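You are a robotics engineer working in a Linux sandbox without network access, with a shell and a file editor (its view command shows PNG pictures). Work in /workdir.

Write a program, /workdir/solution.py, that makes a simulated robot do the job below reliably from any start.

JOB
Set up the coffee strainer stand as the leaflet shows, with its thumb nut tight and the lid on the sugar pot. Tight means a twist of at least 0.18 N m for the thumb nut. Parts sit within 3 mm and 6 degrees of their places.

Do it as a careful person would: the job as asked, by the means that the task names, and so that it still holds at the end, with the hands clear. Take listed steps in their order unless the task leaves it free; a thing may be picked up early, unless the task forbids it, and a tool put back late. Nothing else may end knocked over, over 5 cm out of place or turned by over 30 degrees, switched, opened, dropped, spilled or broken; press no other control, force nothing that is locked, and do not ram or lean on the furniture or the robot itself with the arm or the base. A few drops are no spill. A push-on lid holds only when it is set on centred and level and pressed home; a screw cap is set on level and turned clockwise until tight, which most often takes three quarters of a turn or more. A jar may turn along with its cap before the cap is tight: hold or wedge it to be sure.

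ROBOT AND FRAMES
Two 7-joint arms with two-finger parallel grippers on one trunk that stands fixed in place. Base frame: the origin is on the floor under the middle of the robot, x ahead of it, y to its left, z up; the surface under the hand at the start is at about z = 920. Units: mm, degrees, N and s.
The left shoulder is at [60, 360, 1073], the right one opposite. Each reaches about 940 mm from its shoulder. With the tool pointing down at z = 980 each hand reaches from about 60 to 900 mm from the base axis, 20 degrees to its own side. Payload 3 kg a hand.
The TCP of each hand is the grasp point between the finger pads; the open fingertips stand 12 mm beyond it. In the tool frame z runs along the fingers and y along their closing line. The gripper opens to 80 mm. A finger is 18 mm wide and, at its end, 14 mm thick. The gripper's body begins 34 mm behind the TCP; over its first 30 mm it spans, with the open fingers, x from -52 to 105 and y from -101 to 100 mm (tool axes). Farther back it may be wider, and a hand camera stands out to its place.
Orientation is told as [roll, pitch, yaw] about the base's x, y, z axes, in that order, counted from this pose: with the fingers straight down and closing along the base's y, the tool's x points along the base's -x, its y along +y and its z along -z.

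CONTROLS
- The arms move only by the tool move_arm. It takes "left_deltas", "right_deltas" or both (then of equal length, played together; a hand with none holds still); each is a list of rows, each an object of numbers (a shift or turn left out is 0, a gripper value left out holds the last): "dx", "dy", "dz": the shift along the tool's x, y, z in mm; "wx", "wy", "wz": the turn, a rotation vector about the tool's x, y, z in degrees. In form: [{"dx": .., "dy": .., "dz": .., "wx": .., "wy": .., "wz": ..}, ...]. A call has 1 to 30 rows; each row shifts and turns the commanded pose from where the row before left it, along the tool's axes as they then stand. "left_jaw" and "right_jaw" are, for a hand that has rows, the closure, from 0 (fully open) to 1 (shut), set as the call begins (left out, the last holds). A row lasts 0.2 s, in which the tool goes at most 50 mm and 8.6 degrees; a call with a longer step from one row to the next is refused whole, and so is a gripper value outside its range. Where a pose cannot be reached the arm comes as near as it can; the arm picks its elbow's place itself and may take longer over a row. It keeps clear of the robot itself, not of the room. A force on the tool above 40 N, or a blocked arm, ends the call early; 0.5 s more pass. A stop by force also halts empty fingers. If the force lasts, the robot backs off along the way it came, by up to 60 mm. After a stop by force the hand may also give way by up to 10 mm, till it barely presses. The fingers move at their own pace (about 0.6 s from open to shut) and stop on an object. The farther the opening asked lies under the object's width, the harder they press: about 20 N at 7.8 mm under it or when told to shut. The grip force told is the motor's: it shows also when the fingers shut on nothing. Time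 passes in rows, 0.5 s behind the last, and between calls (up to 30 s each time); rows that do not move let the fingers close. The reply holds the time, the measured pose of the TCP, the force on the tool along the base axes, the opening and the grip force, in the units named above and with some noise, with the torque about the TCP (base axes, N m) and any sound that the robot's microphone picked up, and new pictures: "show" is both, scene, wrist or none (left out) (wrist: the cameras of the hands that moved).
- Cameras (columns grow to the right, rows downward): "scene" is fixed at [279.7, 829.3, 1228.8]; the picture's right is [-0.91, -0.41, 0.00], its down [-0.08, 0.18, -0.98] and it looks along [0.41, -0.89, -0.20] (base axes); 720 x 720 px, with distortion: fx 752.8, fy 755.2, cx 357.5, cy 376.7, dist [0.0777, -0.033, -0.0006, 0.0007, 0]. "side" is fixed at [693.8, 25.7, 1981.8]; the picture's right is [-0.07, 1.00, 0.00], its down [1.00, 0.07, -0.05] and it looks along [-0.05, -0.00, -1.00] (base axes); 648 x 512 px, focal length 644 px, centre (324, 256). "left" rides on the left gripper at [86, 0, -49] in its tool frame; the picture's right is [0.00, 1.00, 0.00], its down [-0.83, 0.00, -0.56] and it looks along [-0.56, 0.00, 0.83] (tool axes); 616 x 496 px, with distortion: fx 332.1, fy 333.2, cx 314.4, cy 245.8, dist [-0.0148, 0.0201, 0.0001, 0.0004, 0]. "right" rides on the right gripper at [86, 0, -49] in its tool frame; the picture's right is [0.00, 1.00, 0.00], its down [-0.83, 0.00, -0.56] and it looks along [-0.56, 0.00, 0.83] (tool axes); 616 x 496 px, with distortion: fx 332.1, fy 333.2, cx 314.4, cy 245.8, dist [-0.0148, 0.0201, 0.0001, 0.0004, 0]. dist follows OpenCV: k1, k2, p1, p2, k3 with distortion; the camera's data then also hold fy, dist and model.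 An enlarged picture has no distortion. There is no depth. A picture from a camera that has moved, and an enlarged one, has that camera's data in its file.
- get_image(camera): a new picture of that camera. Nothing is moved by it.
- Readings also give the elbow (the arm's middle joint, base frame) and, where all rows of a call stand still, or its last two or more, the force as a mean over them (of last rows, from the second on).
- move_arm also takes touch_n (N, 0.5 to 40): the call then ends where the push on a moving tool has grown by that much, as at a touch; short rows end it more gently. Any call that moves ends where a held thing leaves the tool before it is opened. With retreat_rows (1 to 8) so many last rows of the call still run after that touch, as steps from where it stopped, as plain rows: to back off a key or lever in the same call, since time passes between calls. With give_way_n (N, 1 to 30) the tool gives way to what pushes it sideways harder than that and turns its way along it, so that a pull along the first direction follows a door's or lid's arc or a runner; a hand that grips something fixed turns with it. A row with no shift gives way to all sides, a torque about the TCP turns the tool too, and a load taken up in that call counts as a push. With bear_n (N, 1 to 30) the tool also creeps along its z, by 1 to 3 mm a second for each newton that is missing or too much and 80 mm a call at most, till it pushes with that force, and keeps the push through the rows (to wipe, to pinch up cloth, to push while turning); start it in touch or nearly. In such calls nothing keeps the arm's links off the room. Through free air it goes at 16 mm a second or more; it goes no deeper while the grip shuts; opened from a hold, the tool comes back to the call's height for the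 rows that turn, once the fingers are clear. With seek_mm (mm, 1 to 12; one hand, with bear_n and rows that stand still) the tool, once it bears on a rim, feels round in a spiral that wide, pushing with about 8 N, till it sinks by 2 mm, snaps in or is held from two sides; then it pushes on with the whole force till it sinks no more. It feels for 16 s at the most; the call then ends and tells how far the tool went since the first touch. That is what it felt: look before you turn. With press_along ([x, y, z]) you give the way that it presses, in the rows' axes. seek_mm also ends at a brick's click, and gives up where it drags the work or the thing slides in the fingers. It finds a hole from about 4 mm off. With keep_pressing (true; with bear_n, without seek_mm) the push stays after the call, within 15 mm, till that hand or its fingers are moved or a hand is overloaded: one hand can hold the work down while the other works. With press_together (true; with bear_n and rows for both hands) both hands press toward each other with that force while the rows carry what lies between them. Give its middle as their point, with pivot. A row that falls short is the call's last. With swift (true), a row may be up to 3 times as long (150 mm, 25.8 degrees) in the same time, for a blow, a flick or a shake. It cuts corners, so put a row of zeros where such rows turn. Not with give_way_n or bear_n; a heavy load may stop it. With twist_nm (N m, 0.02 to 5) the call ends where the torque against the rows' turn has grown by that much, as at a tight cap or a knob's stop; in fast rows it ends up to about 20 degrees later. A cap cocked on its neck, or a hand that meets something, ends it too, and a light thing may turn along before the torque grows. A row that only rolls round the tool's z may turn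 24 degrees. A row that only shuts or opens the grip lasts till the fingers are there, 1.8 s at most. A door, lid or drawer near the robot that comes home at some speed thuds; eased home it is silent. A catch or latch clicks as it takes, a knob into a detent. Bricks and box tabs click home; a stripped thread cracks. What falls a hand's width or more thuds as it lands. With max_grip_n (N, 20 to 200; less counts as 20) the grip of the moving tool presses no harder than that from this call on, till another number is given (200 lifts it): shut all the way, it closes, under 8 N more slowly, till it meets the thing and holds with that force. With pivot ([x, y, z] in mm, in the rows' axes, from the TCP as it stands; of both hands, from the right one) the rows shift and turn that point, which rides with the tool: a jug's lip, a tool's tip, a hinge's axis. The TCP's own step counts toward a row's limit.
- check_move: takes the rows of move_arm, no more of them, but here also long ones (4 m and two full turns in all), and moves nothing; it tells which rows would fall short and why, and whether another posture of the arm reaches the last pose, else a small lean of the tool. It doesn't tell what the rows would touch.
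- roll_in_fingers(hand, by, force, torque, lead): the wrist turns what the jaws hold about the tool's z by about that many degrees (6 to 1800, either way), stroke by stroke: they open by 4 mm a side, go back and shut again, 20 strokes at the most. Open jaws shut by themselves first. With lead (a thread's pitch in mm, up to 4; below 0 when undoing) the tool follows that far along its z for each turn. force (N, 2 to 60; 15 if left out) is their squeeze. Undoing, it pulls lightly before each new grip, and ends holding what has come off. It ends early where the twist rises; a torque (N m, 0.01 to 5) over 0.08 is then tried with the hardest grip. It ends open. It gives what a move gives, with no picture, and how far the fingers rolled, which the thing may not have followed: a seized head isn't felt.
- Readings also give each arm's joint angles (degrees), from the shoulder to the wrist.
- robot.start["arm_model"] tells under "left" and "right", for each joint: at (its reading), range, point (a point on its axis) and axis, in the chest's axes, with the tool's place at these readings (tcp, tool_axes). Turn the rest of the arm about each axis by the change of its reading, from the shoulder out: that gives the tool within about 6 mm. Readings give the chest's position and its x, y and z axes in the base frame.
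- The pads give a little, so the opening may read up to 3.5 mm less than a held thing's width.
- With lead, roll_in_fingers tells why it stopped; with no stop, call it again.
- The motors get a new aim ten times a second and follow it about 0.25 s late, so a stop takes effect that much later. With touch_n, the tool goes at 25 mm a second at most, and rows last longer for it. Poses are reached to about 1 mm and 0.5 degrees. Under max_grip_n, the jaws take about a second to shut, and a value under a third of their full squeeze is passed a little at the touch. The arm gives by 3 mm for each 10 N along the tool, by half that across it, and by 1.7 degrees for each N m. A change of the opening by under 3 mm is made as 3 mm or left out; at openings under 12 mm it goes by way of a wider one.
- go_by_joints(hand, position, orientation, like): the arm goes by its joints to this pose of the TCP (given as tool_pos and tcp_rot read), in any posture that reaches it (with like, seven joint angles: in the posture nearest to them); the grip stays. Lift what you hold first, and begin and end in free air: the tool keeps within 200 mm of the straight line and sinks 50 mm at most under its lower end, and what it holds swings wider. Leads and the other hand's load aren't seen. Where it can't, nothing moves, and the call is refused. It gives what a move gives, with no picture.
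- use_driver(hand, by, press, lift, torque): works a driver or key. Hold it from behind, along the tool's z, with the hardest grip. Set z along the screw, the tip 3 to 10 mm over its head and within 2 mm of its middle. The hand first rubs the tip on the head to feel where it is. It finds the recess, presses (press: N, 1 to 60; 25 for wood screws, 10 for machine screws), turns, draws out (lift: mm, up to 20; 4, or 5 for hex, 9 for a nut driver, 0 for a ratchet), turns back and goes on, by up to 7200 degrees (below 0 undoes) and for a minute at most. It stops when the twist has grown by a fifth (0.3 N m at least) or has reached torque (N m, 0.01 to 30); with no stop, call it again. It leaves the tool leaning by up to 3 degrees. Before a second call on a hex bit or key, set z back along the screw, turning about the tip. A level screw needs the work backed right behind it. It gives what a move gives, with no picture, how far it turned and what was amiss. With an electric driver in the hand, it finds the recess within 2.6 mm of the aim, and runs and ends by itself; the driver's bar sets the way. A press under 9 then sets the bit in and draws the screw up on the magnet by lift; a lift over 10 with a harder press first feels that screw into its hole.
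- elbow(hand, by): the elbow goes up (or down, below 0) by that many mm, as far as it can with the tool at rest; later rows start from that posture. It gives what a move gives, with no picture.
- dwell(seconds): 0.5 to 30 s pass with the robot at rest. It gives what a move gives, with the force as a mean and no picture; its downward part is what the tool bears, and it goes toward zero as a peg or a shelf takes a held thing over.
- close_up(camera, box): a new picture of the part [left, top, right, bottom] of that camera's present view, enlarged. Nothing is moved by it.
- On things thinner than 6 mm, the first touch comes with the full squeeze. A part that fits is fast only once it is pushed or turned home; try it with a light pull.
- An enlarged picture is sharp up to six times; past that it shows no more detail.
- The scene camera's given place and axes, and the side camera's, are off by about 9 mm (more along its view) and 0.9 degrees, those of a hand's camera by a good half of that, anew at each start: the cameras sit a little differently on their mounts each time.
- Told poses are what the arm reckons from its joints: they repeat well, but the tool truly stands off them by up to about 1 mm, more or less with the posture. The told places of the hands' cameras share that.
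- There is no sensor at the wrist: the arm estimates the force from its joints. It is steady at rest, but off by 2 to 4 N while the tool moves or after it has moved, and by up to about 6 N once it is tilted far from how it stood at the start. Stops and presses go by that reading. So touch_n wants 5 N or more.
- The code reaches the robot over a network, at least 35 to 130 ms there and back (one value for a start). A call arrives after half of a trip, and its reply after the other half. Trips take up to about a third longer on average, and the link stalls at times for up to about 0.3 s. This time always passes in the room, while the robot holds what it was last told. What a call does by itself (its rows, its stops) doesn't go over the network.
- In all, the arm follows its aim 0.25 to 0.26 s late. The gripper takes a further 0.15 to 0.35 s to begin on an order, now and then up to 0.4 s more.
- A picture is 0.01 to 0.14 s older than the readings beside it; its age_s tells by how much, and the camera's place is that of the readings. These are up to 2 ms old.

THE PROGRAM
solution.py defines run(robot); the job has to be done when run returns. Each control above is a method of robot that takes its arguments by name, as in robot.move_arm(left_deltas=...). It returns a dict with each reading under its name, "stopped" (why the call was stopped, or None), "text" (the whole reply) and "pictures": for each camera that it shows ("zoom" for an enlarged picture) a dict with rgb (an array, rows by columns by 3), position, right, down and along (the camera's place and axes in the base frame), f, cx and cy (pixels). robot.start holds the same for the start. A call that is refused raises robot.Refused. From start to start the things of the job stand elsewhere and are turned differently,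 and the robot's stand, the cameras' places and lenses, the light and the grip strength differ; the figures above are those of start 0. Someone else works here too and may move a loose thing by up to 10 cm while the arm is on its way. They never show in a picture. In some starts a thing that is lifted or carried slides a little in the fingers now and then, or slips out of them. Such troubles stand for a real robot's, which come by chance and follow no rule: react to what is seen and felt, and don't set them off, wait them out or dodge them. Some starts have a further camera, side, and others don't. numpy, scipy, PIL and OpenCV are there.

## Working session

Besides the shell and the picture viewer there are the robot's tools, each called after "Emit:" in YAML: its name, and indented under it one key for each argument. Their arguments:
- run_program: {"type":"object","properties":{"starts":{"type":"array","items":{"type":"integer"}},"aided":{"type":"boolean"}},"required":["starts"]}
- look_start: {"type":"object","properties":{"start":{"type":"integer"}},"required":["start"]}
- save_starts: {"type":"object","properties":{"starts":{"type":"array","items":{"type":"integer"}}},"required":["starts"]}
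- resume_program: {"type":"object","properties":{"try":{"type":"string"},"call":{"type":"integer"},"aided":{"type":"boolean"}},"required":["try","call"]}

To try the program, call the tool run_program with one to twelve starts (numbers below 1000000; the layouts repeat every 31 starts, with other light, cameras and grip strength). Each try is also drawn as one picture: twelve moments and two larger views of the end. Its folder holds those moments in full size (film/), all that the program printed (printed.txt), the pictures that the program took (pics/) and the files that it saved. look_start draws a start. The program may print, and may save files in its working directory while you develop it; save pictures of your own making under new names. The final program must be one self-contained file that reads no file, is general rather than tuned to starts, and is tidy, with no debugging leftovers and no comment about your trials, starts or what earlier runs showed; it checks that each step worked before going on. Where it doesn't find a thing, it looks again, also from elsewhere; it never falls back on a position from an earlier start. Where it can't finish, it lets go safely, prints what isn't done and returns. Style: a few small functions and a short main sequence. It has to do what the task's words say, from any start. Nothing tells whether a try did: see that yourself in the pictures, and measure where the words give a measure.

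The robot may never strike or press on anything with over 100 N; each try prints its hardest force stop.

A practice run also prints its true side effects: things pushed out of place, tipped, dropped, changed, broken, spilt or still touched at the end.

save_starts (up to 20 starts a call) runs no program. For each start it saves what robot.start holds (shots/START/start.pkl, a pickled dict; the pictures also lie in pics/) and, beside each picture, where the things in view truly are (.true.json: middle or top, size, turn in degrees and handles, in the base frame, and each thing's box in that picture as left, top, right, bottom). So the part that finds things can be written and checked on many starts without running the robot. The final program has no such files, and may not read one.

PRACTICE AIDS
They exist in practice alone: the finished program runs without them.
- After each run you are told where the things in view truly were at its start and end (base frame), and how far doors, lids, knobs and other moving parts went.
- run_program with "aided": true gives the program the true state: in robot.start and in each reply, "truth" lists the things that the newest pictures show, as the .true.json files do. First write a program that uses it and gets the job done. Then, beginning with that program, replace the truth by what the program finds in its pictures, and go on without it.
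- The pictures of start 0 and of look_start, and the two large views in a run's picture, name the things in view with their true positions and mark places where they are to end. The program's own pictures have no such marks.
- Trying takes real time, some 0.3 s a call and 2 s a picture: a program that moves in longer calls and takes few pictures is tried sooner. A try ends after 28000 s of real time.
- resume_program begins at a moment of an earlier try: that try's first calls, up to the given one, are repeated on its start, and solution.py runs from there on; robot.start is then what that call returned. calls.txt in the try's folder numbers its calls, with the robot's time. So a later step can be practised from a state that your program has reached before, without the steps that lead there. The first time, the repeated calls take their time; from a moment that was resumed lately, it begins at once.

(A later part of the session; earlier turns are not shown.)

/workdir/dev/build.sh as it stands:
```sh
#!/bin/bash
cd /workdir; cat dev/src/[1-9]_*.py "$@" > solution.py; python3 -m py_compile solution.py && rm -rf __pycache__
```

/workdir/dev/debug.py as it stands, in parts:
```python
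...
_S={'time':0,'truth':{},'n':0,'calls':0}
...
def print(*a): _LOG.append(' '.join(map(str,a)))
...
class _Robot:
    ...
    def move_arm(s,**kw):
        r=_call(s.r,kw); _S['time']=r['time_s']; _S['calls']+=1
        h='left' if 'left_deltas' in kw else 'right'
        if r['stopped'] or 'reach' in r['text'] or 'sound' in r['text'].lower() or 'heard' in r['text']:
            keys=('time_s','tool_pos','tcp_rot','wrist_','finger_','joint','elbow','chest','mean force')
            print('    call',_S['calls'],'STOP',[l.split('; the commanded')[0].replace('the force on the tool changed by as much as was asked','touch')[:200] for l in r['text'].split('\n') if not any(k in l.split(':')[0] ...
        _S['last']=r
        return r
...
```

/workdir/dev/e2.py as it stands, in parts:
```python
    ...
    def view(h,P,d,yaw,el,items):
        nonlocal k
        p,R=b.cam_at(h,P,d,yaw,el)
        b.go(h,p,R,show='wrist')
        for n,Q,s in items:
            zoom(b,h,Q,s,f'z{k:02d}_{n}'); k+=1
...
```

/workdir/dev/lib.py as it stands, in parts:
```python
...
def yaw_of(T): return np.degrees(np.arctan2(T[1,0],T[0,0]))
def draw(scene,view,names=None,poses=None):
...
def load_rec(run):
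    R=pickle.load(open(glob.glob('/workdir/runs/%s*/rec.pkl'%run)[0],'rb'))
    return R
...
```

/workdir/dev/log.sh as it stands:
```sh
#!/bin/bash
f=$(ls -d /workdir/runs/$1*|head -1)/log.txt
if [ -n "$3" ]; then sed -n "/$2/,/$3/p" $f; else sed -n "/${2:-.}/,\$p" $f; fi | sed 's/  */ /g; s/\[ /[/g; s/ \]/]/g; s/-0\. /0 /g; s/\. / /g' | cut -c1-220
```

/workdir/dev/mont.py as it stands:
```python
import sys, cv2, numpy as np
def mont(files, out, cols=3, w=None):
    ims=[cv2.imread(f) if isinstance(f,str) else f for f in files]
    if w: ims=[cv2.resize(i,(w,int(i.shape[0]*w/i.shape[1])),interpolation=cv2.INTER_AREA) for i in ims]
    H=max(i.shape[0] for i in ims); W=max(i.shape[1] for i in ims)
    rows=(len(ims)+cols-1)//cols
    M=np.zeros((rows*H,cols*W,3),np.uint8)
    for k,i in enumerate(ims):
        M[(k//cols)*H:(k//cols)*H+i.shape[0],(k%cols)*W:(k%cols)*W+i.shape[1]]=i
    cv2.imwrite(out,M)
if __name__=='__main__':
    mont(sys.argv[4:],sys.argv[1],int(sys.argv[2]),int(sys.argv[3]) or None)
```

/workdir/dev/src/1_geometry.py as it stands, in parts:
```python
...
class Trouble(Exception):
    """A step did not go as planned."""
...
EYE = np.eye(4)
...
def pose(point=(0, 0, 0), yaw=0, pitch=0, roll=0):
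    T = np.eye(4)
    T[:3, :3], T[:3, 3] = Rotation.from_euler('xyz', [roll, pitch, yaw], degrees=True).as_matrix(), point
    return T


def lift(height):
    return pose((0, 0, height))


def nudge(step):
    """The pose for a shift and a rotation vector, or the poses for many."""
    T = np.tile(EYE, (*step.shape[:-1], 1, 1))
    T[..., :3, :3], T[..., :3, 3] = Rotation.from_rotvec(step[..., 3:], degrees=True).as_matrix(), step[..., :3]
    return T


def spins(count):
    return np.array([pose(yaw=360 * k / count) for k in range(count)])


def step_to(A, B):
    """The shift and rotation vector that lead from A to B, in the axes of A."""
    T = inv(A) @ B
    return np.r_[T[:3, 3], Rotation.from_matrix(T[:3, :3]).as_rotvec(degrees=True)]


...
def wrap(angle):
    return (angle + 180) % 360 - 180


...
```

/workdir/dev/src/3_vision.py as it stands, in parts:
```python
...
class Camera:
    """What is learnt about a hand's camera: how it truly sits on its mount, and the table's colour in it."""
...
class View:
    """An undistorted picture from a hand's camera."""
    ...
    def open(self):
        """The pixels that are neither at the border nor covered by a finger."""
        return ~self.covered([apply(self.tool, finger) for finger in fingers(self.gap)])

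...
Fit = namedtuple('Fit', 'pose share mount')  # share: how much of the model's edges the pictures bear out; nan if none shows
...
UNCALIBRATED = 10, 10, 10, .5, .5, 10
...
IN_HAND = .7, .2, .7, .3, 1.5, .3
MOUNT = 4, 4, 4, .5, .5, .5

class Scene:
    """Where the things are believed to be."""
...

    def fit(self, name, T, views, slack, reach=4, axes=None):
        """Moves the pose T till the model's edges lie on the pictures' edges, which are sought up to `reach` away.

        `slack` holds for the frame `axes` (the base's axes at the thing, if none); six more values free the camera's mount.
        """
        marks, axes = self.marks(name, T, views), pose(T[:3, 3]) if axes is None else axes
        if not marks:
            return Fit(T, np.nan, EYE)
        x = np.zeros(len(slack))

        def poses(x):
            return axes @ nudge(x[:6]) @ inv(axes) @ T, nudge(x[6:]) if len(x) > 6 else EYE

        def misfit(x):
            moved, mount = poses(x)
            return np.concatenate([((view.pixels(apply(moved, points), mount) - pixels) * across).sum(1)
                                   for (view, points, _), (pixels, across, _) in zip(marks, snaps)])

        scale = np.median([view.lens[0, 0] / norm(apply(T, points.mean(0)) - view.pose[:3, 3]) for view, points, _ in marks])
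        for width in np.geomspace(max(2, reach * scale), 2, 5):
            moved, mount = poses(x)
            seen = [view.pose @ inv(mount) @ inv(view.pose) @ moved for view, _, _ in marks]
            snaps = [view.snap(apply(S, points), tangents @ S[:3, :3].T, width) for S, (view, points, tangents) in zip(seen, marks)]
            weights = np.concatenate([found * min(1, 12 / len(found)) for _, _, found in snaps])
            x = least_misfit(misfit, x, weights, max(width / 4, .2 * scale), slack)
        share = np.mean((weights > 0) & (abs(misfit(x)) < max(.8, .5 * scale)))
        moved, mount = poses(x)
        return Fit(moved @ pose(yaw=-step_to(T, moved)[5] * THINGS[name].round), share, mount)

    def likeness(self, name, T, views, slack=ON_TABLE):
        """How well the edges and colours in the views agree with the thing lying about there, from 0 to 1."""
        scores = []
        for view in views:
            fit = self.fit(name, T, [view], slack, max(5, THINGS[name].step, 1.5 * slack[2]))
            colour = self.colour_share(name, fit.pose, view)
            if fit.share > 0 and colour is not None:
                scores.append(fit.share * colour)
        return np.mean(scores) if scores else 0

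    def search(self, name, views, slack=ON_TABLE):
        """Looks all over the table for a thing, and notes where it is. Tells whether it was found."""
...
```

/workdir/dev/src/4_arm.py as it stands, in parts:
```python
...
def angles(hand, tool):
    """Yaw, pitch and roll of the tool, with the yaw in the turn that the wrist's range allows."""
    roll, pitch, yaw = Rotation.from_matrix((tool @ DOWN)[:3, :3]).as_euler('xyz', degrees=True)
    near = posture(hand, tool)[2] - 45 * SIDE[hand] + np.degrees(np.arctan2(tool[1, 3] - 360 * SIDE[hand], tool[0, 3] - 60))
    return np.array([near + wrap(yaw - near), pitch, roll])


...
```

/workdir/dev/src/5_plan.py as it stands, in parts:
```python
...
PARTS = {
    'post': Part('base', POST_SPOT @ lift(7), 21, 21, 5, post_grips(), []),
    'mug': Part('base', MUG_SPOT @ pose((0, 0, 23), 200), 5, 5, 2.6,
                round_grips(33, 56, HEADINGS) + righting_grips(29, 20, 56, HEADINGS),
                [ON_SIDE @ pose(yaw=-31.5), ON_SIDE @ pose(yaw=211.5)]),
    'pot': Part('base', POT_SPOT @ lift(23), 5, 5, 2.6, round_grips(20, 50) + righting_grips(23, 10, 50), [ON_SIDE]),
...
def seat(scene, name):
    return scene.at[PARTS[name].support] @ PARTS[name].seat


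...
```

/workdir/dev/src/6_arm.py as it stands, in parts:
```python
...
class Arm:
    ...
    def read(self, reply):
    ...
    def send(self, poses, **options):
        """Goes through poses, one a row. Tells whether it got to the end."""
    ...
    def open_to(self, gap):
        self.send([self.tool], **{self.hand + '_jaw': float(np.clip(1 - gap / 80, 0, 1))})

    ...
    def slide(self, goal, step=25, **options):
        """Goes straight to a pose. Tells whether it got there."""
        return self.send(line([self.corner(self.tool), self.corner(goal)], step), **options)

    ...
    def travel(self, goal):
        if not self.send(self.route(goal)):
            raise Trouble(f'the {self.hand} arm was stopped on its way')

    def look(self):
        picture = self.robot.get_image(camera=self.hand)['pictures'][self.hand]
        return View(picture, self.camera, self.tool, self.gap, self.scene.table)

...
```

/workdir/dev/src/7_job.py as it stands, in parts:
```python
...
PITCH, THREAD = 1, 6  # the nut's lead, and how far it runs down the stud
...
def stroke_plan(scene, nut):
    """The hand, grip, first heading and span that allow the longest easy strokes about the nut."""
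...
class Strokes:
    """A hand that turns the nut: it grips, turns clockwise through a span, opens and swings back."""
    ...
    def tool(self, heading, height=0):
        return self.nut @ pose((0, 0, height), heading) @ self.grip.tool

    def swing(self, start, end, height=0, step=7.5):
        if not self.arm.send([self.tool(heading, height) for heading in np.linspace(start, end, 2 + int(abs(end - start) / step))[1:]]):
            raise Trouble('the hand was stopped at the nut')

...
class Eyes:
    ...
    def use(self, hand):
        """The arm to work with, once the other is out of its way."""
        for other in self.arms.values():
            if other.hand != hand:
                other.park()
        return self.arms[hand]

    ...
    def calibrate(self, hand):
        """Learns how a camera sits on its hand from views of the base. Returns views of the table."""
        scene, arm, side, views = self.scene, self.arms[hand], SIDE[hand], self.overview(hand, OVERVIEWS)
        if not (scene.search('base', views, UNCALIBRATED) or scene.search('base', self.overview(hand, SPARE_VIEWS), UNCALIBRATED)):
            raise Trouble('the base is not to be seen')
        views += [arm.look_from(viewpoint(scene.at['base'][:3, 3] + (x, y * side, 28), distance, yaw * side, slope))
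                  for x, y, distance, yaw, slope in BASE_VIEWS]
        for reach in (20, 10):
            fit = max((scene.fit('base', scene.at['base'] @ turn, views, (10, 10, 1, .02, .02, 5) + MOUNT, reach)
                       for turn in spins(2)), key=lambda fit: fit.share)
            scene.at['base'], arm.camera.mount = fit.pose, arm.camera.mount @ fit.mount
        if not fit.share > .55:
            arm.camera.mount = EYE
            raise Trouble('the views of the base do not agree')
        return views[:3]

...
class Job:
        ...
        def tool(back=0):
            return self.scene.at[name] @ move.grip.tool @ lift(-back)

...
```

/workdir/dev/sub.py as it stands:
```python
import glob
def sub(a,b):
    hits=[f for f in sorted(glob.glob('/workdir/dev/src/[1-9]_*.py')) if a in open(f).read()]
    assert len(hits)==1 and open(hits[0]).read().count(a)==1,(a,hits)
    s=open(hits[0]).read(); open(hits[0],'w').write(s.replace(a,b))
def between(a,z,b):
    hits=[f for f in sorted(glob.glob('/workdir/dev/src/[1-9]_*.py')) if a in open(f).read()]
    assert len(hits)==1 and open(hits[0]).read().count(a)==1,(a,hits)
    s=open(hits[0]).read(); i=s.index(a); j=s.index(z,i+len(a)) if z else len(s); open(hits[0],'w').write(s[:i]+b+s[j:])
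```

```bash
cd /workdir; dev/log.sh 025_start37 | grep -v "^ v\|^ aim\|^Trouble\|put $" | cut -c1-190 | head -60; grep -h twist runs/025_start{39,40,41,47}/log.txt | sed 's/, /,/g'
```

```text
[0 s, call 0] do survey
[56 s, call 28] do make_room
[56 s, call 28] do post
[56 s, call 28] carry ('post', 'right', 'base', 2.22, [-91.0, 40.0, 0.0], [-11.0, -50.0, -0.0], [792.0, 86.0, 927.0])
 call 44 STOP ['stopped in row 6 (right hand): the held thing left the tool'] [614.5, 18.4, 980.7] [0.2, 1.6, -1.6] 0.0
 !! [105 s, call 44] the post has slipped out of the fingers
[105 s, call 44] do recover
 settle post [20, 21, 22, 23] True [620.3 124.9 931.1] err [1.3 0 0.1] tilt 90 90
 inspect {} 0
[183 s, call 74] do post
[183 s, call 74] carry ('post', 'left', 'base', 2.88, [-92.0, 30.0, 1.0], [-101.0, -60.0, 0.0], [792.0, 88.0, 927.0])
 call 99 STOP ['stopped in row 9 (left hand): touch'] [792.8, 94.3, 1042.4] [-0.1, 1.1, -1.5] 21.6
 inspect {'post': [0.4, 0.3]} 1
[253 s, call 116] do mug
[253 s, call 116] carry ('mug', 'left', 'base', 0.1, [-134.0, 15.0, 0.0], [-141.0, 15.0, 0.0], [723.0, 101.0, 943.0])
 inspect {'post': [0.4, 0.2], 'mug': [0.8, 1.9]} 2
[301 s, call 152] do pot
[301 s, call 152] carry ('pot', 'right', 'base', 0.18, [-15.0, 15.0, 0.0], [184.0, 15.0, -0.0], [713.0, 2.0, 943.0])
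 call 179 STOP ['stopped in row 10 (right hand): touch'] [712.9, 0.9, 981.0] [0.4, 1.9, 1.2] 49.6
 inspect {'post': [0.2, 0.2], 'mug': [0.9, 2.0], 'pot': [0.3, 0.3]} 3
[358 s, call 190] do lid
[358 s, call 190] carry ('lid', 'right', 'pot', 0.31, [-0.0, 15.0, -0.0], [184.0, 15.0, 0.0], [713.0, 2.0, 982.0])
 call 214 STOP ['stopped in row 7 (right hand): touch'] [709.4, 1.1, 1017.1] [0.3, 1.3, 0.8] 12.6
 call 222 STOP ['the right tool went since the first touch: [1.0, -0.2, -6.0]', 'stopped in row 2 (right hand): it sank and bears again, or is held from two sides'] [710.2, -0.0, 1011.3] [0.
 inspect {'post': [0.4, 0.3], 'mug': [1.1, 2.2], 'pot': [2.5, 1.0], 'lid': [1.8, 1.2]} 4
[423 s, call 234] do ring arm
[423 s, call 234] carry ('ring arm', 'left', 'post', 0.66, [13.0, 25.0, 0.0], [-191.0, 25.0, 0.0], [792.0, 88.0, 1083.0])
 inspect {'post': [0.6, 1.4], 'mug': [1.0, 2.0], 'pot': [2.6, 0.2], 'lid': [1.9, 0.2], 'ring arm': [1.4, 5.1]} 5
[475 s, call 271] do nut
[475 s, call 271] carry ('nut', 'left', 'post', 0.72, [75.0, 25.0, 0.0], [-176.0, 26.0, 1.0], [788.0, 89.0, 1103.0])
 inspect {'post': [0.5, 1.4], 'mug': [1.2, 2.0], 'pot': [3.1, 0.1], 'lid': [2.4, 0.2], 'ring arm': [1.3, 4.8], 'nut': [0.6, 0.8]} 4
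[532 s, call 308] do pot
[532 s, call 308] carry ('pot', 'left', 'base', 2.03, [-161.0, 25.0, -0.0], [-146.0, 25.0, 0.0], [713.0, 1.0, 944.0])
 call 335 STOP ['stopped in row 10 (left hand): touch'] [711.2, 0.5, 984.0] [2.5, 2.9, -0.2] 49.1
 call 345 STOP ['stopped in row 6 (left hand): touch'] [710.6, 2.1, 983.8] [1.6, -0.8, 0.3] 48.9
 call 354 STOP ['the left tool went since the first touch: [-3.4, -1.0, -1.5]', 'stopped in row 2 (left hand): it sank and bears again, or is held from two sides'] [707.7, -1.2, 986.9] [2.8,
 call 355 STOP ['stopped in row 7 (left hand): touch'] [708.6, -0.4, 985.5] [2.4, 0.4, 1.5] 48.9
 call 364 STOP ['the left tool went since the first touch: [-2.4, -1.5, 0.2]', 'stopped in row 2 (left hand): it sank and bears again, or is held from two sides'] [707.9, -0.5, 985.9] [0.6, 
 call 365 STOP ['stopped in row 7 (left hand): touch'] [708.8, -0.2, 985.1] [1.8, 0.5, 0.0] 48.9
 call 375 STOP ['stopped in row 7 (left hand): touch'] [709.9, 0.7, 984.0] [1.5, 1.1, -0.2] 48.9
 !! [654 s, call 377] the pot does not go in
[654 s, call 377] do recover
 call 380 STOP ['stopped in row 15 (left hand): touch'] [711.8, 0.5, 991.2] [1.0, 3.4, -0.7] 48.9
 settle pot [117, 118, 119, 120] True [710.4 -1.2 948.6] err [0.2 -1.5 3.4] tilt 5 5
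 inspect {'post': [0.6, 1.5], 'mug': [0.9, 2.2], 'pot': [6.2, 5.0], 'ring arm': [1.4, 4.7], 'nut': [1.8, 1.4]} 4
[764 s, call 427] do pot
[764 s, call 427] carry ('pot', 'right', 'base', 0.39, [63.0, -11.0, 3.0], [49.0, -15.0, -0.0], [713.0, 1.0, 943.0])
 call 454 STOP ['stopped in row 9 (right hand): touch'] [711.4, -0.8, 983.7] [-0.8, 1.6, 0.8] 49.6
 call 463 STOP ['the right tool went since the first touch: [2.3, 1.4, 0.7]', 'stopped in row 2 (right hand): it sank and bears again, or is held from two sides'] [713.2, 0.9, 984.3] [-0.3, 
 call 464 STOP ['stopped in row 6 (right hand): touch'] [713.1, 0.6, 984.2] [-0.8, 0.6, 0.1] 49.6
 call 472 STOP ['stopped in row 6 (right hand): touch'] [710.0, 1.0, 983.8] [0.9, -0.6, 1.3] 49.6
 call 482 STOP ['stopped in row 6 (right hand): touch'] [710.0, 0.5, 983.5] [1.4, -0.9, 0.0] 49.4
 call 492 STOP ['stopped in row 6 (right hand): touch'] [711.9, 0.4, 983.7] [-3.1, -1.1, 0.0] 49.4
 !! [882 s, call 494] the pot does not go in
[882 s, call 494] do recover
 call 497 STOP ['stopped in row 15 (right hand): touch'] [713.2, -0.8, 984.8] [0.9, -0.7, 1.4] 49.4
 settle pot [150, 151, 152, 153] True [712.2 0.9 947.] err [-0.1 -1 3.8] tilt 1 0
 inspect {'post': [0.6, 1.5], 'mug': [1.0, 2.2], 'pot': [3.3, 0.7], 'ring arm': [1.4, 4.8], 'nut': [1.9, 0.8]} 4
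[983 s, call 543] do pot
[983 s, call 543] carry ('pot', 'right', 'base', 0.81, [199.0, 25.0, 1.0], [199.0, 25.0, 0.0], [713.0, 1.0, 943.0])
    twist [0.24,0.18,0.29,0.27,0.28,0.09,0.2,0.23,-0.03,0.19,0.22,0.18,0.16,0.14]
The nut withstands a twist of 0.28 N m.
    twist [0.2,0.3,0.25,0.43,0.28,0.13,0.12,0.07,-0.05,-0.05,0.12,0.4,0.31,0.31]
The nut withstands a twist of 0.34 N m.
    twist [0.2,-0.26,0.15,-0.12,-0.02,-0.03,0.31,0.17,0.25,-0.03,0.2,0.01,-0.03,0.17]
The nut withstands a twist of 0.24 N m.
    twist [0.14,-0.05,0.05,0.12,0.23,0.09,0.04,0.06,0.02,0.04,-0.04,0.04,0.04,0.15]
    twist [0.09,-0.02,-0.11,-0.02,0.22,0.18,-0.03,0.23,-0.05,0.13,-0.05,0.06,0.03,0.11]
    twist [0.17,0.09,0.03,-0.14,-0.01,0.16,0.07,0.13,-0.03,0.01,-0.02,0.01,0.01,0.11]
    twist [0.1,0.02,-0.13,-0.2,-0.09,-0.11,-0.03,0.13,0.06,0.11,0.02,-0.01,0.01,0.15]
    twist [0.09,0.07,0.06,0.17,0.06,-0.07,0.05,0.04,0.23,0.26,0.13,0.1,0.18,0.02]
The nut withstands a twist of 0.21 N m.
```

```bash
cd /workdir; dev/log.sh 025_start47 | grep "do \|strokes" | tail -7; for s in 39 40 41; do grep strokes runs/025_start$s/log.txt; done; python3 - <<'E'
import pickle
R=pickle.load(open('runs/025_start47/rec.pkl','rb')); print(R[-1]['truth']['nut'])
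print([(i,r['truth']['nut']['yaw'],r['truth']['post']['yaw'],r['truth']['nut']['centre'][2]) for i,r in enumerate(R) if i>70 and 'nut' in r['truth'] and 'post' in r['truth']][::2])
E
cat > dev/x_tw.py <<'E'

def _exp(job):
    scene=job.scene; robot=job.eyes.arms['left'].robot
    upright = seat(scene, 'post') @ PARTS['nut'].seat
    nut = pose((*(scene.at['nut'] + upright)[:2, 3] / 2, upright[2, 3] - THREAD))
    hand, *st = stroke_plan(scene, nut); arm=job.eyes.use(hand); s=Strokes(arm,nut,*st)
    arm.travel(s.tool(s.high)@lift(-75)); arm.open_to(s.clear); arm.slide(s.tool(s.high),4)
    def rd(n=3):
        arm.read(robot.move_arm(**{hand+'_deltas':[{}]*n})); r=_S['last']; return np.r_[r[hand+'_wrist_torque'][2]*100,r[hand+'_finger_force'],r[hand+'_finger_gap']]
    def yaw(): arm.look(); return _S['truth']['nut']['yaw'],_S['truth'].get('post',{}).get('yaw')
    _b.print(yaw(),[rd()[0].round() for _ in range(5)]); _b.print(_S['last']['text'][-700:])
    h=s.high
    for k in range(14):
        s.swing(h+1,h); a0=rd(); arm.open_to(0); a=rd(); s.swing(h,h-8,0,2); b=rd(); b2=rd(); arm.open_to(s.clear); c=rd(); 
        _b.print(round(h-8),'open',a0[0].round(),'shut',a,'turned',b,b2[0].round(),'open',c[0].round(),'diff',(b-c)[0].round(),yaw()); h-=3; s.swing(h-5,h+1)
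    raise SystemExit
_RESUME=('025_start47',CALL,_exp)
E
```

```text
[466 s, call 274] do tighten
 strokes left [0 0 0.] (165, 180)
[861 s, call 438] do recover
[913 s, call 460] do tighten
 strokes left [0 0 0.] (165, 180)
[1178 s, call 559] do straighten
[1215 s, call 583] do strainer
    strokes left [-360.  -30.    0.] (300, 90)
    strokes left [-360.  -15.    0.] (270, 120)
    strokes left [-360.  -30.    0.] (300, 90)
{'name': 'thumb nut', 'centre': [730.0, 72.0, 1105.0], 'size': [27.0, 27.0, 16.0], 'yaw': 127.0, 'tilt': 0, 'foot_top_z': [1097.0, 1113.0]}
[(71, -105.0, 90.0, 928.0), (73, -105.0, 90.0, 928.0), (75, -105.0, 90.0, 928.0), (77, -105.0, 90.0, 928.0), (79, -105.0, 90.0, 958.0), (81, 164.0, 90.0, 1123.0), (83, 164.0, 90.0, 1111.0), (85, 164.0, 90.0, 1111.0), (87, 131.0, 88.0, 1105.0), (89, 131.0, 88.0, 1105.0), (91, 131.0, 88.0, 1105.0), (93, 124.0, 89.0, 1105.0), (95, 124.0, 89.0, 1105.0), (97, 127.0, 91.0, 1105.0), (99, 127.0, 91.0, 1105.0), (101, 127.0, 91.0, 1105.0), (103, 127.0, 91.0, 1105.0), (105, 127.0, 91.0, 1105.0), (107, 127.0, 91.0, 1105.0), (109, 127.0, 91.0, 1105.0)]
```

```bash
cd /workdir; sed -i 's/CALL/460/' dev/x_tw.py; dev/build.sh dev/debug.py dev/x_tw.py; tail -3 runs/025_start47/calls.txt; grep -c . runs/025_start47/calls.txt
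```

```text
616 1273.0 s get_image
617 1280.8 s move_arm
618 1281.6 s move_arm
618
```

Emit:
resume_program:
  try: "025_start47"
  call: 460
  aided: true

```text
start 47: the program ran to its end; ended at 1098 s after 164 calls; force stops 0; side effects: none; picture: runs/026_start47/film.png
truly, at the start (base frame, mm): soapstone base middle [684.0, 32.0, 934.0], turned -90.0 degrees; square post middle [563.0, -48.0, 931.0], turned 100.0 degrees; enamel mug middle [495.0, 233.0, 949.0], turned 64.0 degrees; sugar pot middle [411.0, -47.0, 943.0], turned 137.0 degrees; sugar pot lid middle [491.0, -75.0, 934.0], turned -176.0 degrees; ring arm middle [659.0, 265.0, 927.0], turned 164.0 degrees; coffee strainer middle [679.0, -237.0, 970.0], turned -83.0 degrees; thumb nut middle [793.0, 105.0, 928.0], turned 75.0 degrees; drip beaker middle [675.0, -203.0, 955.0], turned -123.0 degrees
truly, at the end (base frame, mm): soapstone base middle [684.0, 32.0, 934.0], turned -90.0 degrees; square post middle [731.0, 73.0, 1019.0], turned 88.0 degrees; enamel mug middle [656.0, 83.0, 972.0], turned 111.0 degrees; sugar pot middle [669.0, -27.0, 966.0], turned -28.0 degrees; sugar pot lid middle [669.0, -26.0, 996.0], turned -177.0 degrees; ring arm middle [684.0, 75.0, 1090.0], turned -93.0 degrees; coffee strainer middle [679.0, -237.0, 970.0], turned -83.0 degrees; thumb nut middle [731.0, 73.0, 1105.0], turned 129.0 degrees; coffee stand leaflet middle [945.0, 124.0, 1053.0], turned -93.0 degrees; drip beaker middle [675.0, -203.0, 955.0], turned -123.0 degrees
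(131.0, 88.0) [np.float64(2.0), np.float64(1.0), np.float64(2.0), np.float64(2.0), np.float64(2.0)]
0.53, -1.27, -0.48]
left_wrist_torque: [0.06, -0.1, 0.02]
left_finger_gap: 40.0
left_finger_force: 0.0
left_joint angles: [-2.7, 42.9, 45.2, 59.9, -29.0, 87.4, 20.0]
left_elbow: [320.0, 314.0, 1265.2]
right_tool_pos: [420.9, -451.3, 1258.7]
right_tcp_rot: [0.2, 0.0, 0.1]
right_wrist_force: [3.3, -0.3, 2.3]
right_mean force: [3.26, -0.35, 2.38]
right_wrist_torque: [0.07, 0.15, -0.21]
right_finger_gap: 79.7
right_finger_force: 0.1
right_joint angles: [-38.5, -34.4, 16.9, 122.3, 9.6, 91.0, -24.4]
right_elbow: [-14.0, -271.0, 1378.0]
left joints allow a turn about the tool's z of: [240.0, -100.0]
chest position: [-0.2, -0.1, 1073.1]
chest axes: [[1.0, 0.0, 0.0], [0.0, 1.0, 0.0], [0.0, 0.0, 1.0]]
337 open 6.0 shut [ 9.  20.9 26.5] turned [12.  21.  26.5] 12.0 open 4.0 diff 8.0 (131.0, 88.0)
334 open 13.0 shut [14.  20.7 26.6] turned [18.  21.  26.5] 17.0 open 10.0 diff 8.0 (131.0, 89.0)
331 open 2.0 shut [ 2.  20.6 26.5] turned [18.  21.1 26.2] 17.0 open 5.0 diff 13.0 (131.0, 88.0)
328 open 2.0 shut [ 6.  20.8 26.5] turned [ 5.  20.7 25.9] 4.0 open 13.0 diff -8.0 (131.0, 89.0)
325 open 7.0 shut [ 8.  20.8 26.3] turned [23.  21.1 25.9] 20.0 open 6.0 diff 17.0 (130.0, 88.0)
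322 open 11.0 shut [11.  21.3 26. ] turned [27.  20.7 26. ] 24.0 open 12.0 diff 15.0 (130.0, 88.0)
319 open 9.0 shut [ 4.  20.8 25.9] turned [19.  21.1 26.2] 16.0 open 1.0 diff 18.0 (130.0, 88.0)
316 open 6.0 shut [ 6.  21.4 25.9] turned [19.  20.4 26.3] 18.0 open 9.0 diff 10.0 (129.0, 88.0)
313 open 10.0 shut [ 9.  21.2 26. ] turned [16.  21.2 26.5] 15.0 open 12.0 diff 4.0 (129.0, 88.0)
310 open 5.0 shut [ 6.  21.  26.2] turned [20.  21.  26.5] 19.0 open 8.0 diff 12.0 (129.0, 88.0)
307 open 0.0 shut [ 5.  20.8 26.5] turned [11.  21.7 26.5] 11.0 open 3.0 diff 8.0 (129.0, 88.0)
304 open 0.0 shut [ 0.  21.5 26.5] turned [20.  20.8 26.5] 20.0 open 18.0 diff 2.0 (129.0, 88.0)
301 open -1.0 shut [ 0.  20.8 26.6] turned [10.  21.5 26.3] 11.0 open 4.0 diff 6.0 (129.0, 88.0)
298 open 6.0 shut [ 4.  20.9 26.5] turned [ 5.  20.6 26. ] 5.0 open 0.0 diff 5.0 (129.0, 88.0)

post [-1,0,0] t0 | mug [0,0,0] t0 y1 | pot [-1,0,0] t0 | lid [-2,0,0] t0 | ring [-3,0,0] t0 y-3 | nut [-1,0,0] t0 | stra [274,19,-106] t0 y7 cpu 5 s, 15 pictures
```

```bash
cd /workdir; python3 - <<'E'
import pickle,glob
for f in sorted(glob.glob('runs/02[345]*/rec.pkl')):
    R=pickle.load(open(f,'rb'))
    L=[(r['truth']['nut']['centre'][2],(r['truth']['nut']['yaw']-r['truth']['post']['yaw'])%360) for r in R if 'nut' in r['truth'] and 'post' in r['truth']]
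    a=[y for z,y in L if 1110<=z<=1112]; b=[y for z,y in L if 1104<=z<=1106]
    if a and b: print(f[5:16],a[-1],b[-1],'turned past 6 turns:',(a[-1]-b[-1])%360,[l.strip()[-40:] for l in open(f.replace('rec.pkl','log.txt')) if 'strokes' in l or 'twist of' in l][-2:])
E
python3 - <<'E'
s=open('/workdir/dev/x_tw.py').read()
i=s.index("    _b.print(yaw(),[rd()"); j=s.index("    raise SystemExit")
s=s[:i]+'''    def y(): a=yaw(); return (a[0]-a[1]) if a[1] is not None else a
    _b.print('start',y()); h=s.high
    arm.send([arm.tool],**{hand+'_jaw':1.,'max_grip_n':70}); _b.print('max70',rd(8)); s.swing(h,h-60,0,3); _b.print(rd()); arm.send([arm.tool],**{hand+'_jaw':.5,'max_grip_n':200}); s.swing(h-60,h); _b.print(y())
    for tq in (.2,.3,.6):
        r=robot.roll_in_fingers(hand=hand,by=90,force=60,torque=tq); arm.read(r); _b.print(tq,[l for l in r['text'].split('\\n') if not l.startswith(('left_','right_','chest','time','left j','right j'))],r['stopped'],y())
        arm.open_to(s.clear); arm.slide(s.tool(h),4)
    for step in (8,22):
        for k in range(3):
            arm.open_to(0); arm.send([s.tool(a) for a in np.arange(h,h-170,-step)[1:]],swift=True); arm.open_to(s.clear); arm.slide(s.tool(h),4)
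        _b.print('fast',step,y())
'''+s[j:]
open('/workdir/dev/x_tw.py','w').write(s)
E
dev/build.sh dev/debug.py dev/x_tw.py
```

```text
Traceback (most recent call last):
  File "<stdin>", line 6, in <module>
FileNotFoundError: [Errno 2] No such file or directory: 'runs/023_start35/log.txt'
```

Emit:
resume_program:
  try: "025_start47"
  call: 460
  aided: true

```text
start 47: the program ran to its end; ended at 1052 s after 50 calls; force stops 0; side effects: none; picture: runs/027_start47/film.png
truly, at the start (base frame, mm): soapstone base middle [684.0, 32.0, 934.0], turned -90.0 degrees; square post middle [563.0, -48.0, 931.0], turned 100.0 degrees; enamel mug middle [495.0, 233.0, 949.0], turned 64.0 degrees; sugar pot middle [411.0, -47.0, 943.0], turned 137.0 degrees; sugar pot lid middle [491.0, -75.0, 934.0], turned -176.0 degrees; ring arm middle [659.0, 265.0, 927.0], turned 164.0 degrees; coffee strainer middle [679.0, -237.0, 970.0], turned -83.0 degrees; thumb nut middle [793.0, 105.0, 928.0], turned 75.0 degrees; drip beaker middle [675.0, -203.0, 955.0], turned -123.0 degrees
truly, at the end (base frame, mm): soapstone base middle [684.0, 32.0, 934.0], turned -90.0 degrees; square post middle [731.0, 72.0, 1019.0], turned 88.0 degrees; enamel mug middle [656.0, 83.0, 972.0], turned 111.0 degrees; sugar pot middle [669.0, -27.0, 966.0], turned -28.0 degrees; sugar pot lid middle [669.0, -26.0, 996.0], turned -177.0 degrees; ring arm middle [684.0, 75.0, 1090.0], turned -93.0 degrees; coffee strainer middle [679.0, -237.0, 970.0], turned -83.0 degrees; thumb nut middle [731.0, 72.0, 1105.0], turned 128.0 degrees; coffee stand leaflet middle [945.0, 124.0, 1053.0], turned -93.0 degrees; drip beaker middle [675.0, -203.0, 955.0], turned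 -123.0 degrees
start 43.0
max70 [12.  21.5 26.5]
[26.  20.6 26.5]
42.0
0.2 ['fingers rolled: 18.0', 'strokes: 2', 'stopped: the twist at the wrist rose to the torque asked for'] the twist at the wrist rose to the torque asked for 42.0
0.3 ['fingers rolled: 90.0', 'strokes: 2'] None 41.0
0.6 ['fingers rolled: 90.0', 'strokes: 2'] None 42.0
fast 8 41.0
fast 22 40.0

post [0,0,0] t0 | mug [0,0,0] t0 y1 | pot [-1,0,0] t0 | lid [-2,0,0] t0 | ring [-3,0,0] t0 y-3 | nut [0,0,0] t0 | stra [274,19,-106] t0 y7 cpu 4 s, 7 pictures
```

```bash
cd /workdir; python3 - <<'E'
import pickle,glob,os
for f in sorted(glob.glob('runs/02[345]*/rec.pkl')):
    R=pickle.load(open(f,'rb'))
    L=[(r['truth']['nut']['centre'][2],(r['truth']['nut']['yaw']-r['truth']['post']['yaw'])%360) for r in R if 'nut' in r['truth'] and 'post' in r['truth']]
    a=[y for z,y in L if 1110<=z<=1112]; b=[y for z,y in L if 1104<=z<=1106]
    g=f.replace('rec.pkl','log.txt')
    if a and b and os.path.exists(g): print(f[5:16],a[0],a[-1],b[0],b[-1],'past 6 turns:',(a[-1]-b[-1])%360,[l.strip()[-36:] for l in open(g) if 'strokes' in l or 'twist of' in l][-2:])
E
ls dev/e*.py dev/x_*.py; grep -l roll_in runs/0*/solution.py
```

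```text
024_start36 18.0 18.0 347.0 347.0 past 6 turns: 31.0 [' left [-360.  -15.    0.] (285, 120)', 'The nut holds a twist of 0.38 N m.']
024_start38 241.0 241.0 208.0 208.0 past 6 turns: 33.0 [' left [-360.  -15.    0.] (270, 120)', 'The nut holds a twist of 0.40 N m.']
024_start42 131.0 131.0 91.0 92.0 past 6 turns: 39.0 [' left [-360.  -15.    0.] (270, 120)', 'The nut holds a twist of 0.33 N m.']
024_start43 100.0 100.0 69.0 68.0 past 6 turns: 32.0 ['s left [-360.  -30.    0.] (300, 90)', 'The nut holds a twist of 0.44 N m.']
025_start39 75.0 75.0 42.0 43.0 past 6 turns: 32.0 ['s left [-360.  -30.    0.] (300, 90)', ' nut withstands a twist of 0.28 N m.']
025_start40 287.0 288.0 255.0 255.0 past 6 turns: 33.0 [' left [-360.  -15.    0.] (270, 120)', ' nut withstands a twist of 0.34 N m.']
025_start41 30.0 31.0 4.0 4.0 past 6 turns: 27.0 ['s left [-360.  -30.    0.] (300, 90)', ' nut withstands a twist of 0.24 N m.']
025_start47 74.0 74.0 43.0 36.0 past 6 turns: 38.0 ['strokes left [0. 0. 0.] (165, 180)', ' nut withstands a twist of 0.21 N m.']
dev/e1.py
dev/e2.py
dev/e3.py
dev/e4.py
dev/e5.py
dev/x_ins.py
dev/x_servo.py
dev/x_survey.py
dev/x_tw.py
runs/011_start0/solution.py
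runs/012_start0/solution.py
runs/013_start0/solution.py
runs/027_start47/solution.py
```

```bash
cd /workdir; python3 - <<'E'
s=open('/workdir/dev/x_tw.py').read()
i=s.index("    def y(): a=yaw()"); j=s.index("    raise SystemExit")
s=s[:i]+'''    yaw(); D=[]
    def go(tag,a):
        arm.send([s.tool(a)]*3); r=_S['last']; t={_NAME.get(x['name']):x for x in r.get('truth',[])}
        D.append((tag,a,angles(hand,arm.tool)[0],r[hand+'_wrist_torque'][2],arm.gap,t['nut']['yaw'] if 'nut' in t else np.nan,t['post']['yaw'] if 'post' in t else np.nan))
    h=265; s.swing(s.high,h)
    for k in range(7):
        for grip in (0,1):
            arm.open_to(0 if grip else s.clear)
            for a in range(h+3,h+61,3): go(grip*2,a)
            if grip: _b.print(yaw(),end=' ')
            for a in range(h+57,h-1,-3): go(grip*2+1,a)
            if grip: _b.print(yaw())
    pickle.dump(D,open('tw.pkl','wb'))
'''+s[j:]
open('/workdir/dev/x_tw.py','w').write(s)
E
dev/build.sh dev/debug.py dev/x_tw.py
```

```text
(no output)
```

Emit:
resume_program:
  try: "025_start47"
  call: 460
  aided: true

```text
start 47: the program ran to its end; ended at 1630 s after 594 calls; force stops 0; side effects: mq nut is still touched; picture: runs/028_start47/film.png
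truly, at the start (base frame, mm): soapstone base middle [684.0, 32.0, 934.0], turned -90.0 degrees; square post middle [563.0, -48.0, 931.0], turned 100.0 degrees; enamel mug middle [495.0, 233.0, 949.0], turned 64.0 degrees; sugar pot middle [411.0, -47.0, 943.0], turned 137.0 degrees; sugar pot lid middle [491.0, -75.0, 934.0], turned -176.0 degrees; ring arm middle [659.0, 265.0, 927.0], turned 164.0 degrees; coffee strainer middle [679.0, -237.0, 970.0], turned -83.0 degrees; thumb nut middle [793.0, 105.0, 928.0], turned 75.0 degrees; drip beaker middle [675.0, -203.0, 955.0], turned -123.0 degrees
truly, at the end (base frame, mm): soapstone base middle [684.0, 32.0, 934.0], turned -90.0 degrees; square post middle [731.0, 72.0, 1019.0], turned 88.0 degrees; enamel mug middle [656.0, 83.0, 972.0], turned 111.0 degrees; sugar pot middle [669.0, -27.0, 966.0], turned -28.0 degrees; sugar pot lid middle [669.0, -26.0, 996.0], turned -177.0 degrees; ring arm middle [684.0, 75.0, 1090.0], turned -93.0 degrees; coffee strainer middle [679.0, -237.0, 970.0], turned -83.0 degrees; thumb nut middle [730.0, 72.0, 1105.0], turned 141.0 degrees; coffee stand leaflet middle [945.0, 124.0, 1053.0], turned -93.0 degrees; drip beaker middle [675.0, -203.0, 955.0], turned -123.0 degrees
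(137.0, 92.0) (132.0, 88.0)
(139.0, 92.0) (134.0, 88.0)
(141.0, 92.0) (135.0, 88.0)
(142.0, 92.0) (137.0, 88.0)
(144.0, 92.0) (138.0, 88.0)
(159.0, 92.0) (140.0, 88.0)
(-171.0, 92.0) (141.0, 88.0)

post [0,0,0] t0 | mug [0,0,0] t0 y1 | pot [-1,0,0] t0 | lid [-2,0,0] t0 | ring [-3,0,0] t0 y-3 | nut [0,-1,0] t0 | stra [274,19,-106] t0 y7 cpu 8 s, 15 pictures
```

```bash
cd /workdir; python3 - <<'E'
import pickle,numpy as np
np.set_printoptions(suppress=True,linewidth=200,precision=1)
D=np.array(pickle.load(open('runs/028_start47/tw.pkl','rb'))).reshape(7,4,20,-1)
for t in (0,1):
    print('head',D[0,t,:,1].astype(int)); print('diff',((D[:,t+2,:,3]-D[:,t,:,3]).mean(0)*100).round().astype(int)); print('open',(D[:,t,:,3].mean(0)*100).round().astype(int), D[:,t,:,3].std(0).mean())
    print('gap ',D[:,t+2,:,4].mean(0)); print('nut ',(D[0,t+2,:,5]-D[0,t+2,:,6]),'\n    ',(D[3,t+2,:,5]-D[3,t+2,:,6]))
E
```

```text
head [268 271 274 277 280 283 286 289 292 295 298 301 304 307 310 313 316 319 322 325]
diff [  3  -4  -6 -12 -16  -9 -14 -11  -6  -5  -3  -1  -8  -6 -10 -10 -12  -7  -5  -9]
open [ 8  4  7 11  6  6  9 13  9  7  9  9 11  9  8  6  9  8  6  9] 0.06364053921768305
gap  [26.1 26.  26.  26.  26.2 26.3 26.4 26.4 26.4 26.4 26.2 26.1 25.9 26.  26.1 26.2 26.3 26.3 26.3 26.3]
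nut  [43. 43. 43. 43. 43. 44. 44. 44. 44. 44. 43. 44. 44. 45. 45. 45. 45. 45. 45. 45.] 
     [47. 47. 47. 48. 48. 48. 48. 49. 48. 49. 49. 48. 48. 49. 49. 50. 50. 50. 50. 50.]
head [322 319 316 313 310 307 304 301 298 295 292 289 286 283 280 277 274 271 268 265]
diff [ 5 10  5  9 12  7  9 14 14 20 17 16  9 10  8  5  7 17 18 20]
open [ 6  6 10  7  6  8  8  9  9  7  8 12 11  6  7  9 10  7 10  7] 0.06236509307965256
gap  [26.3 26.3 26.3 26.3 26.2 26.1 25.9 26.  26.1 26.3 26.4 26.4 26.4 26.4 26.3 26.1 26.  26.  26.1 26.3]
nut  [45. 45. 45. 45. 45. 45. 45. 45. 45. 45. 45. 45. 44. 44. 45. 45. 44. 44. 45. 44.] 
     [51. 50. 50. 50. 51. 51. 50. 50. 50. 50. 50. 49. 49. 49. 49. 49. 50. 49. 49. 49.]
```

```bash
cd /workdir; cat > dev/t1.py <<'E'
exec(open('/workdir/dev/lib.py').read())
R=load_rec('025_start59'); cam=Camera(); V=[View(r['pic'],cam,r['tool'],r['gap'],920) for r in R[:6]]
sc=Scene(); sc.at=dict(R[2]['at']); B=sc.at['base']; print(B[:3,3],yaw_of(B),R[2]['truth']['base'])
for T in (B,B@pose(yaw=180),pose((808,131,920),-97)):
    f=sc.fit('base',T,V,(10,10,1,.02,.02,5)+MOUNT,20); print(f.pose[:3,3],yaw_of(f.pose),f.share,step_to(EYE,f.mount))
cam.mount=f.mount; sc.at['base']=f.pose
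ims=[cv2.resize(draw(sc,v),None,fx=.3,fy=.3,interpolation=cv2.INTER_AREA) for v in V]
cv2.imwrite('dev/m.png',np.vstack([np.hstack(ims[:3]),np.hstack(ims[3:])]))
E
rm -f dev/m.png; python3 dev/t1.py
```

```text
[821.77 128.01 919.91] -97.72668052344007 {'name': 'soapstone base', 'centre': [808.0, 131.0, 934.0], 'size': [210.0, 140.0, 28.0], 'yaw': -97.0, 'tilt': 0, 'foot_top_z': [920.0, 948.0]}
[821.12 125.35 919.72] -98.46320563240809 0.2950391644908616 [-1.69 -2.85 -3.98 -0.59  0.21  0.76]
[821.13 126.8  919.86] 82.00650928435404 0.20365535248041775 [-1.57 -2.33 -1.92 -0.39  0.12  0.49]
[807.91 130.72 919.91] -97.17281860096287 0.9301919720767888 [-5.98 10.03 -4.5  -0.62 -0.22 -0.61]
```

View /workdir/dev/m.png

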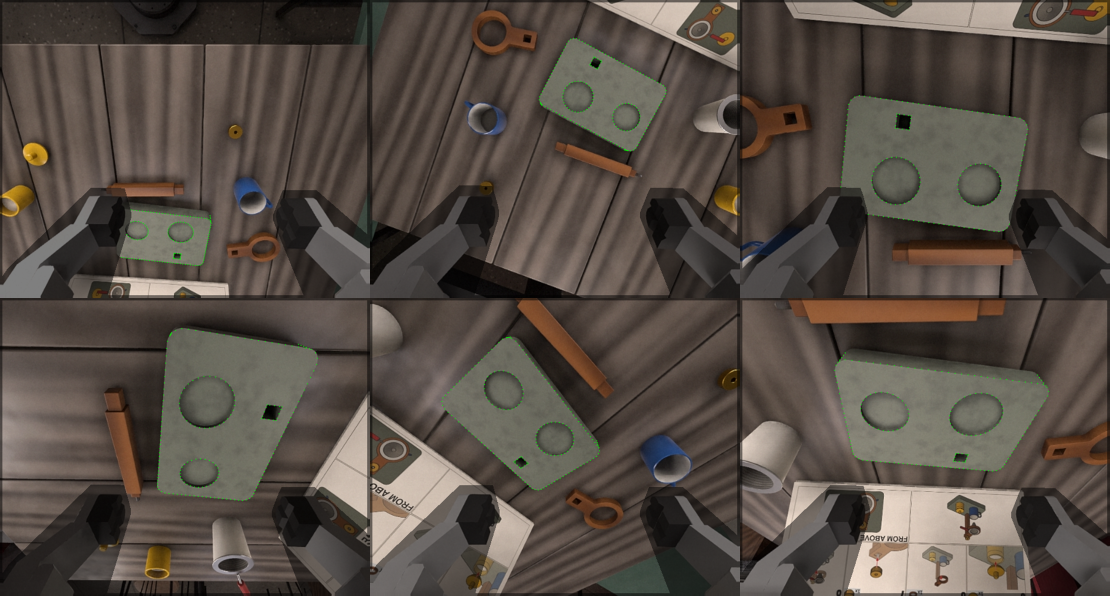

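```bash
cd /workdir; PYTHONPATH=dev python3 - <<'E'
from sub import *
sub('''    def fit(self, name, T, views, slack, reach=4, axes=None):
        """Moves the pose T till the model's edges lie on the pictures' edges, which are sought up to `reach` away.

        `slack` holds for the frame `axes` (the base's axes at the thing, if none); six more values free the camera's mount.
        """''','''    def fit(self, name, T, views, slack, reach=4, axes=None):
        """Moves the pose T till the model's edges lie on the pictures' edges, which are sought up to `reach` away.

        `slack` holds for the frame `axes` (the base's axes at the thing, if none). Six more values free the camera's
        mount; the edges are then first sought in each view by itself.
        """''')
sub('''        for width in np.geomspace(max(2, reach * scale), 2, 5):
            moved, mount = poses(x)
            seen = [view.pose @ inv(mount) @ inv(view.pose) @ moved for view, _, _ in marks]
''','''        seen = [self.sighting(name, T, view) if len(x) > 6 else T for view, _, _ in marks]
        for width in np.geomspace(max(2, reach * scale), 2, 5):
''')
sub('''max(width / 4, .2 * scale), slack)
''','''max(width / 4, .2 * scale), slack)
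            moved, mount = poses(x)
            seen = [view.pose @ inv(mount) @ inv(view.pose) @ moved for view, _, _ in marks]
''')
sub('''        moved, mount = poses(x)
        return Fit(moved''','''        return Fit(moved''')
sub('''    def likeness(self''','''    def sighting(self, name, T, view):
        """Where a thing seems to be in the view of a camera that may be well off its told place."""
        guesses = [pose((x, y, 0)) @ T for x, y in product((0, -18, 18), repeat=2)]
        return max((self.fit(name, guess, [view], UNCALIBRATED, 16) for guess in guesses), key=lambda fit: fit.share).pose

    def likeness(self''')
between("        for reach in (20, 10):","        return views[:3]",'''        fit = max((scene.fit('base', scene.at['base'] @ turn, views, (10, 10, 1, .02, .02, 5) + MOUNT, 8) for turn in spins(2)),
                  key=lambda fit: fit.share)
        if not fit.share > .55:
            raise Trouble('the views of the base do not agree')
        scene.at['base'], arm.camera.mount = fit.pose, arm.camera.mount @ fit.mount
''')
sub("MOUNT = 4, 4, 4, .5, .5, .5","MOUNT = 5, 5, 5, .5, .5, .5")
E
cat > dev/t_cal2.py <<'E'
exec(open('/workdir/dev/lib.py').read())
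rng=np.random.default_rng(int(sys.argv[1]))
for f in sorted(glob.glob('runs/02[45]*/rec.pkl'))[int(sys.argv[1])::2]:
    R=pickle.load(open(f,'rb')); t=[r['truth']['base'] for r in R[:6] if 'base' in r['truth']][0]; out=f[5:16]
    for k in (0,6):
      for trial in range(2):
        cam=Camera(); cam.mount=R[k]['cam'][0]@nudge(rng.normal(size=6)*[7,7,7,.8,.8,.8]) if trial else EYE; V=[View(r['pic'],cam,r['tool'],r['gap'],920) for r in R[k:k+6]]
        if len({r['hand'] for r in R[k:k+6]})>1: continue
        sc=Scene(); t0=time.time()
        if not sc.search('base',V[:2],UNCALIBRATED): out+=' | NOBASE'; continue
        fit=max((sc.fit('base',sc.at['base']@turn,V,(10,10,1,.02,.02,5)+MOUNT,8) for turn in spins(2)),key=lambda f:f.share)
        out+=' | %.2f e%.1f y%.1f'%(fit.share,norm(fit.pose[:2,3]-t['centre'][:2]),wrap(yaw_of(fit.pose)-t['yaw']))
    print(out,'%.0fs'%(time.time()-t0),flush=True)
E
(OMP_NUM_THREADS=1 python3 dev/t_cal2.py 0 > /tmp/a.txt 2>&1 &  OMP_NUM_THREADS=1 python3 dev/t_cal2.py 1 > /tmp/b.txt 2>&1; wait); cat /tmp/a.txt /tmp/b.txt
```

```text
024_start36 | 0.97 e0.9 y0.0 | 0.97 e0.9 y0.0 | 0.95 e2.5 y0.1 | 0.97 e2.5 y0.1 6s
024_start38 | 0.89 e1.3 y-0.2 | 0.88 e1.3 y-0.2 | 0.89 e1.2 y-0.1 | 0.88 e1.3 y-0.0 6s
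024_start40 | 0.82 e0.6 y0.3 | 0.82 e0.6 y0.2 | 0.86 e0.8 y0.2 | 0.85 e0.9 y0.1 6s
024_start42 | 0.90 e0.7 y0.2 | NOBASE | 0.90 e0.8 y0.3 | NOBASE 2s
025_start37 | 0.95 e1.0 y0.3 | 0.95 e1.0 y0.2 | 0.94 e1.1 y0.2 | 0.94 e1.1 y0.3 6s
025_start40 | 0.90 e0.6 y0.2 | 0.88 e0.6 y0.2 | 0.94 e1.4 y0.4 | 0.26 e16.8 y-0.5 6s
025_start47 | 0.94 e1.4 y0.2 | 0.94 e1.4 y0.1 | 0.92 e1.2 y0.2 | 0.47 e4.5 y0.8 6s
024_start37 | 0.95 e1.0 y0.4 | 0.94 e1.0 y0.3 | 0.95 e1.3 y0.2 | 0.94 e1.3 y0.2 6s
024_start39 | 0.93 e1.7 y-0.3 | 0.93 e1.7 y-0.3 | 0.95 e1.3 y-0.5 | NOBASE 2s
024_start41 | 0.97 e0.3 y-0.1 | 0.48 e6.1 y0.6 | 0.95 e1.2 y-0.1 | 0.26 e25.1 y-0.5 6s
024_start43 | 0.92 e1.3 y0.0 | 0.91 e1.3 y0.0 | 0.84 e1.1 y0.1 | 0.85 e1.1 y0.2 6s
025_start39 | 0.92 e1.9 y-0.2 | 0.92 e1.9 y-0.2 | 0.93 e1.4 y-0.4 | NOBASE 2s
025_start41 | 0.97 e0.6 y-0.1 | 0.97 e0.6 y-0.1 | 0.96 e1.4 y-0.1 | 0.96 e1.4 y-0.1 6s
025_start59 | 0.93 e0.3 y-0.2 | 0.94 e0.3 y-0.1 | 0.93 e0.2 y-0.3 | 0.31 e2.7 y-0.4 6s
```

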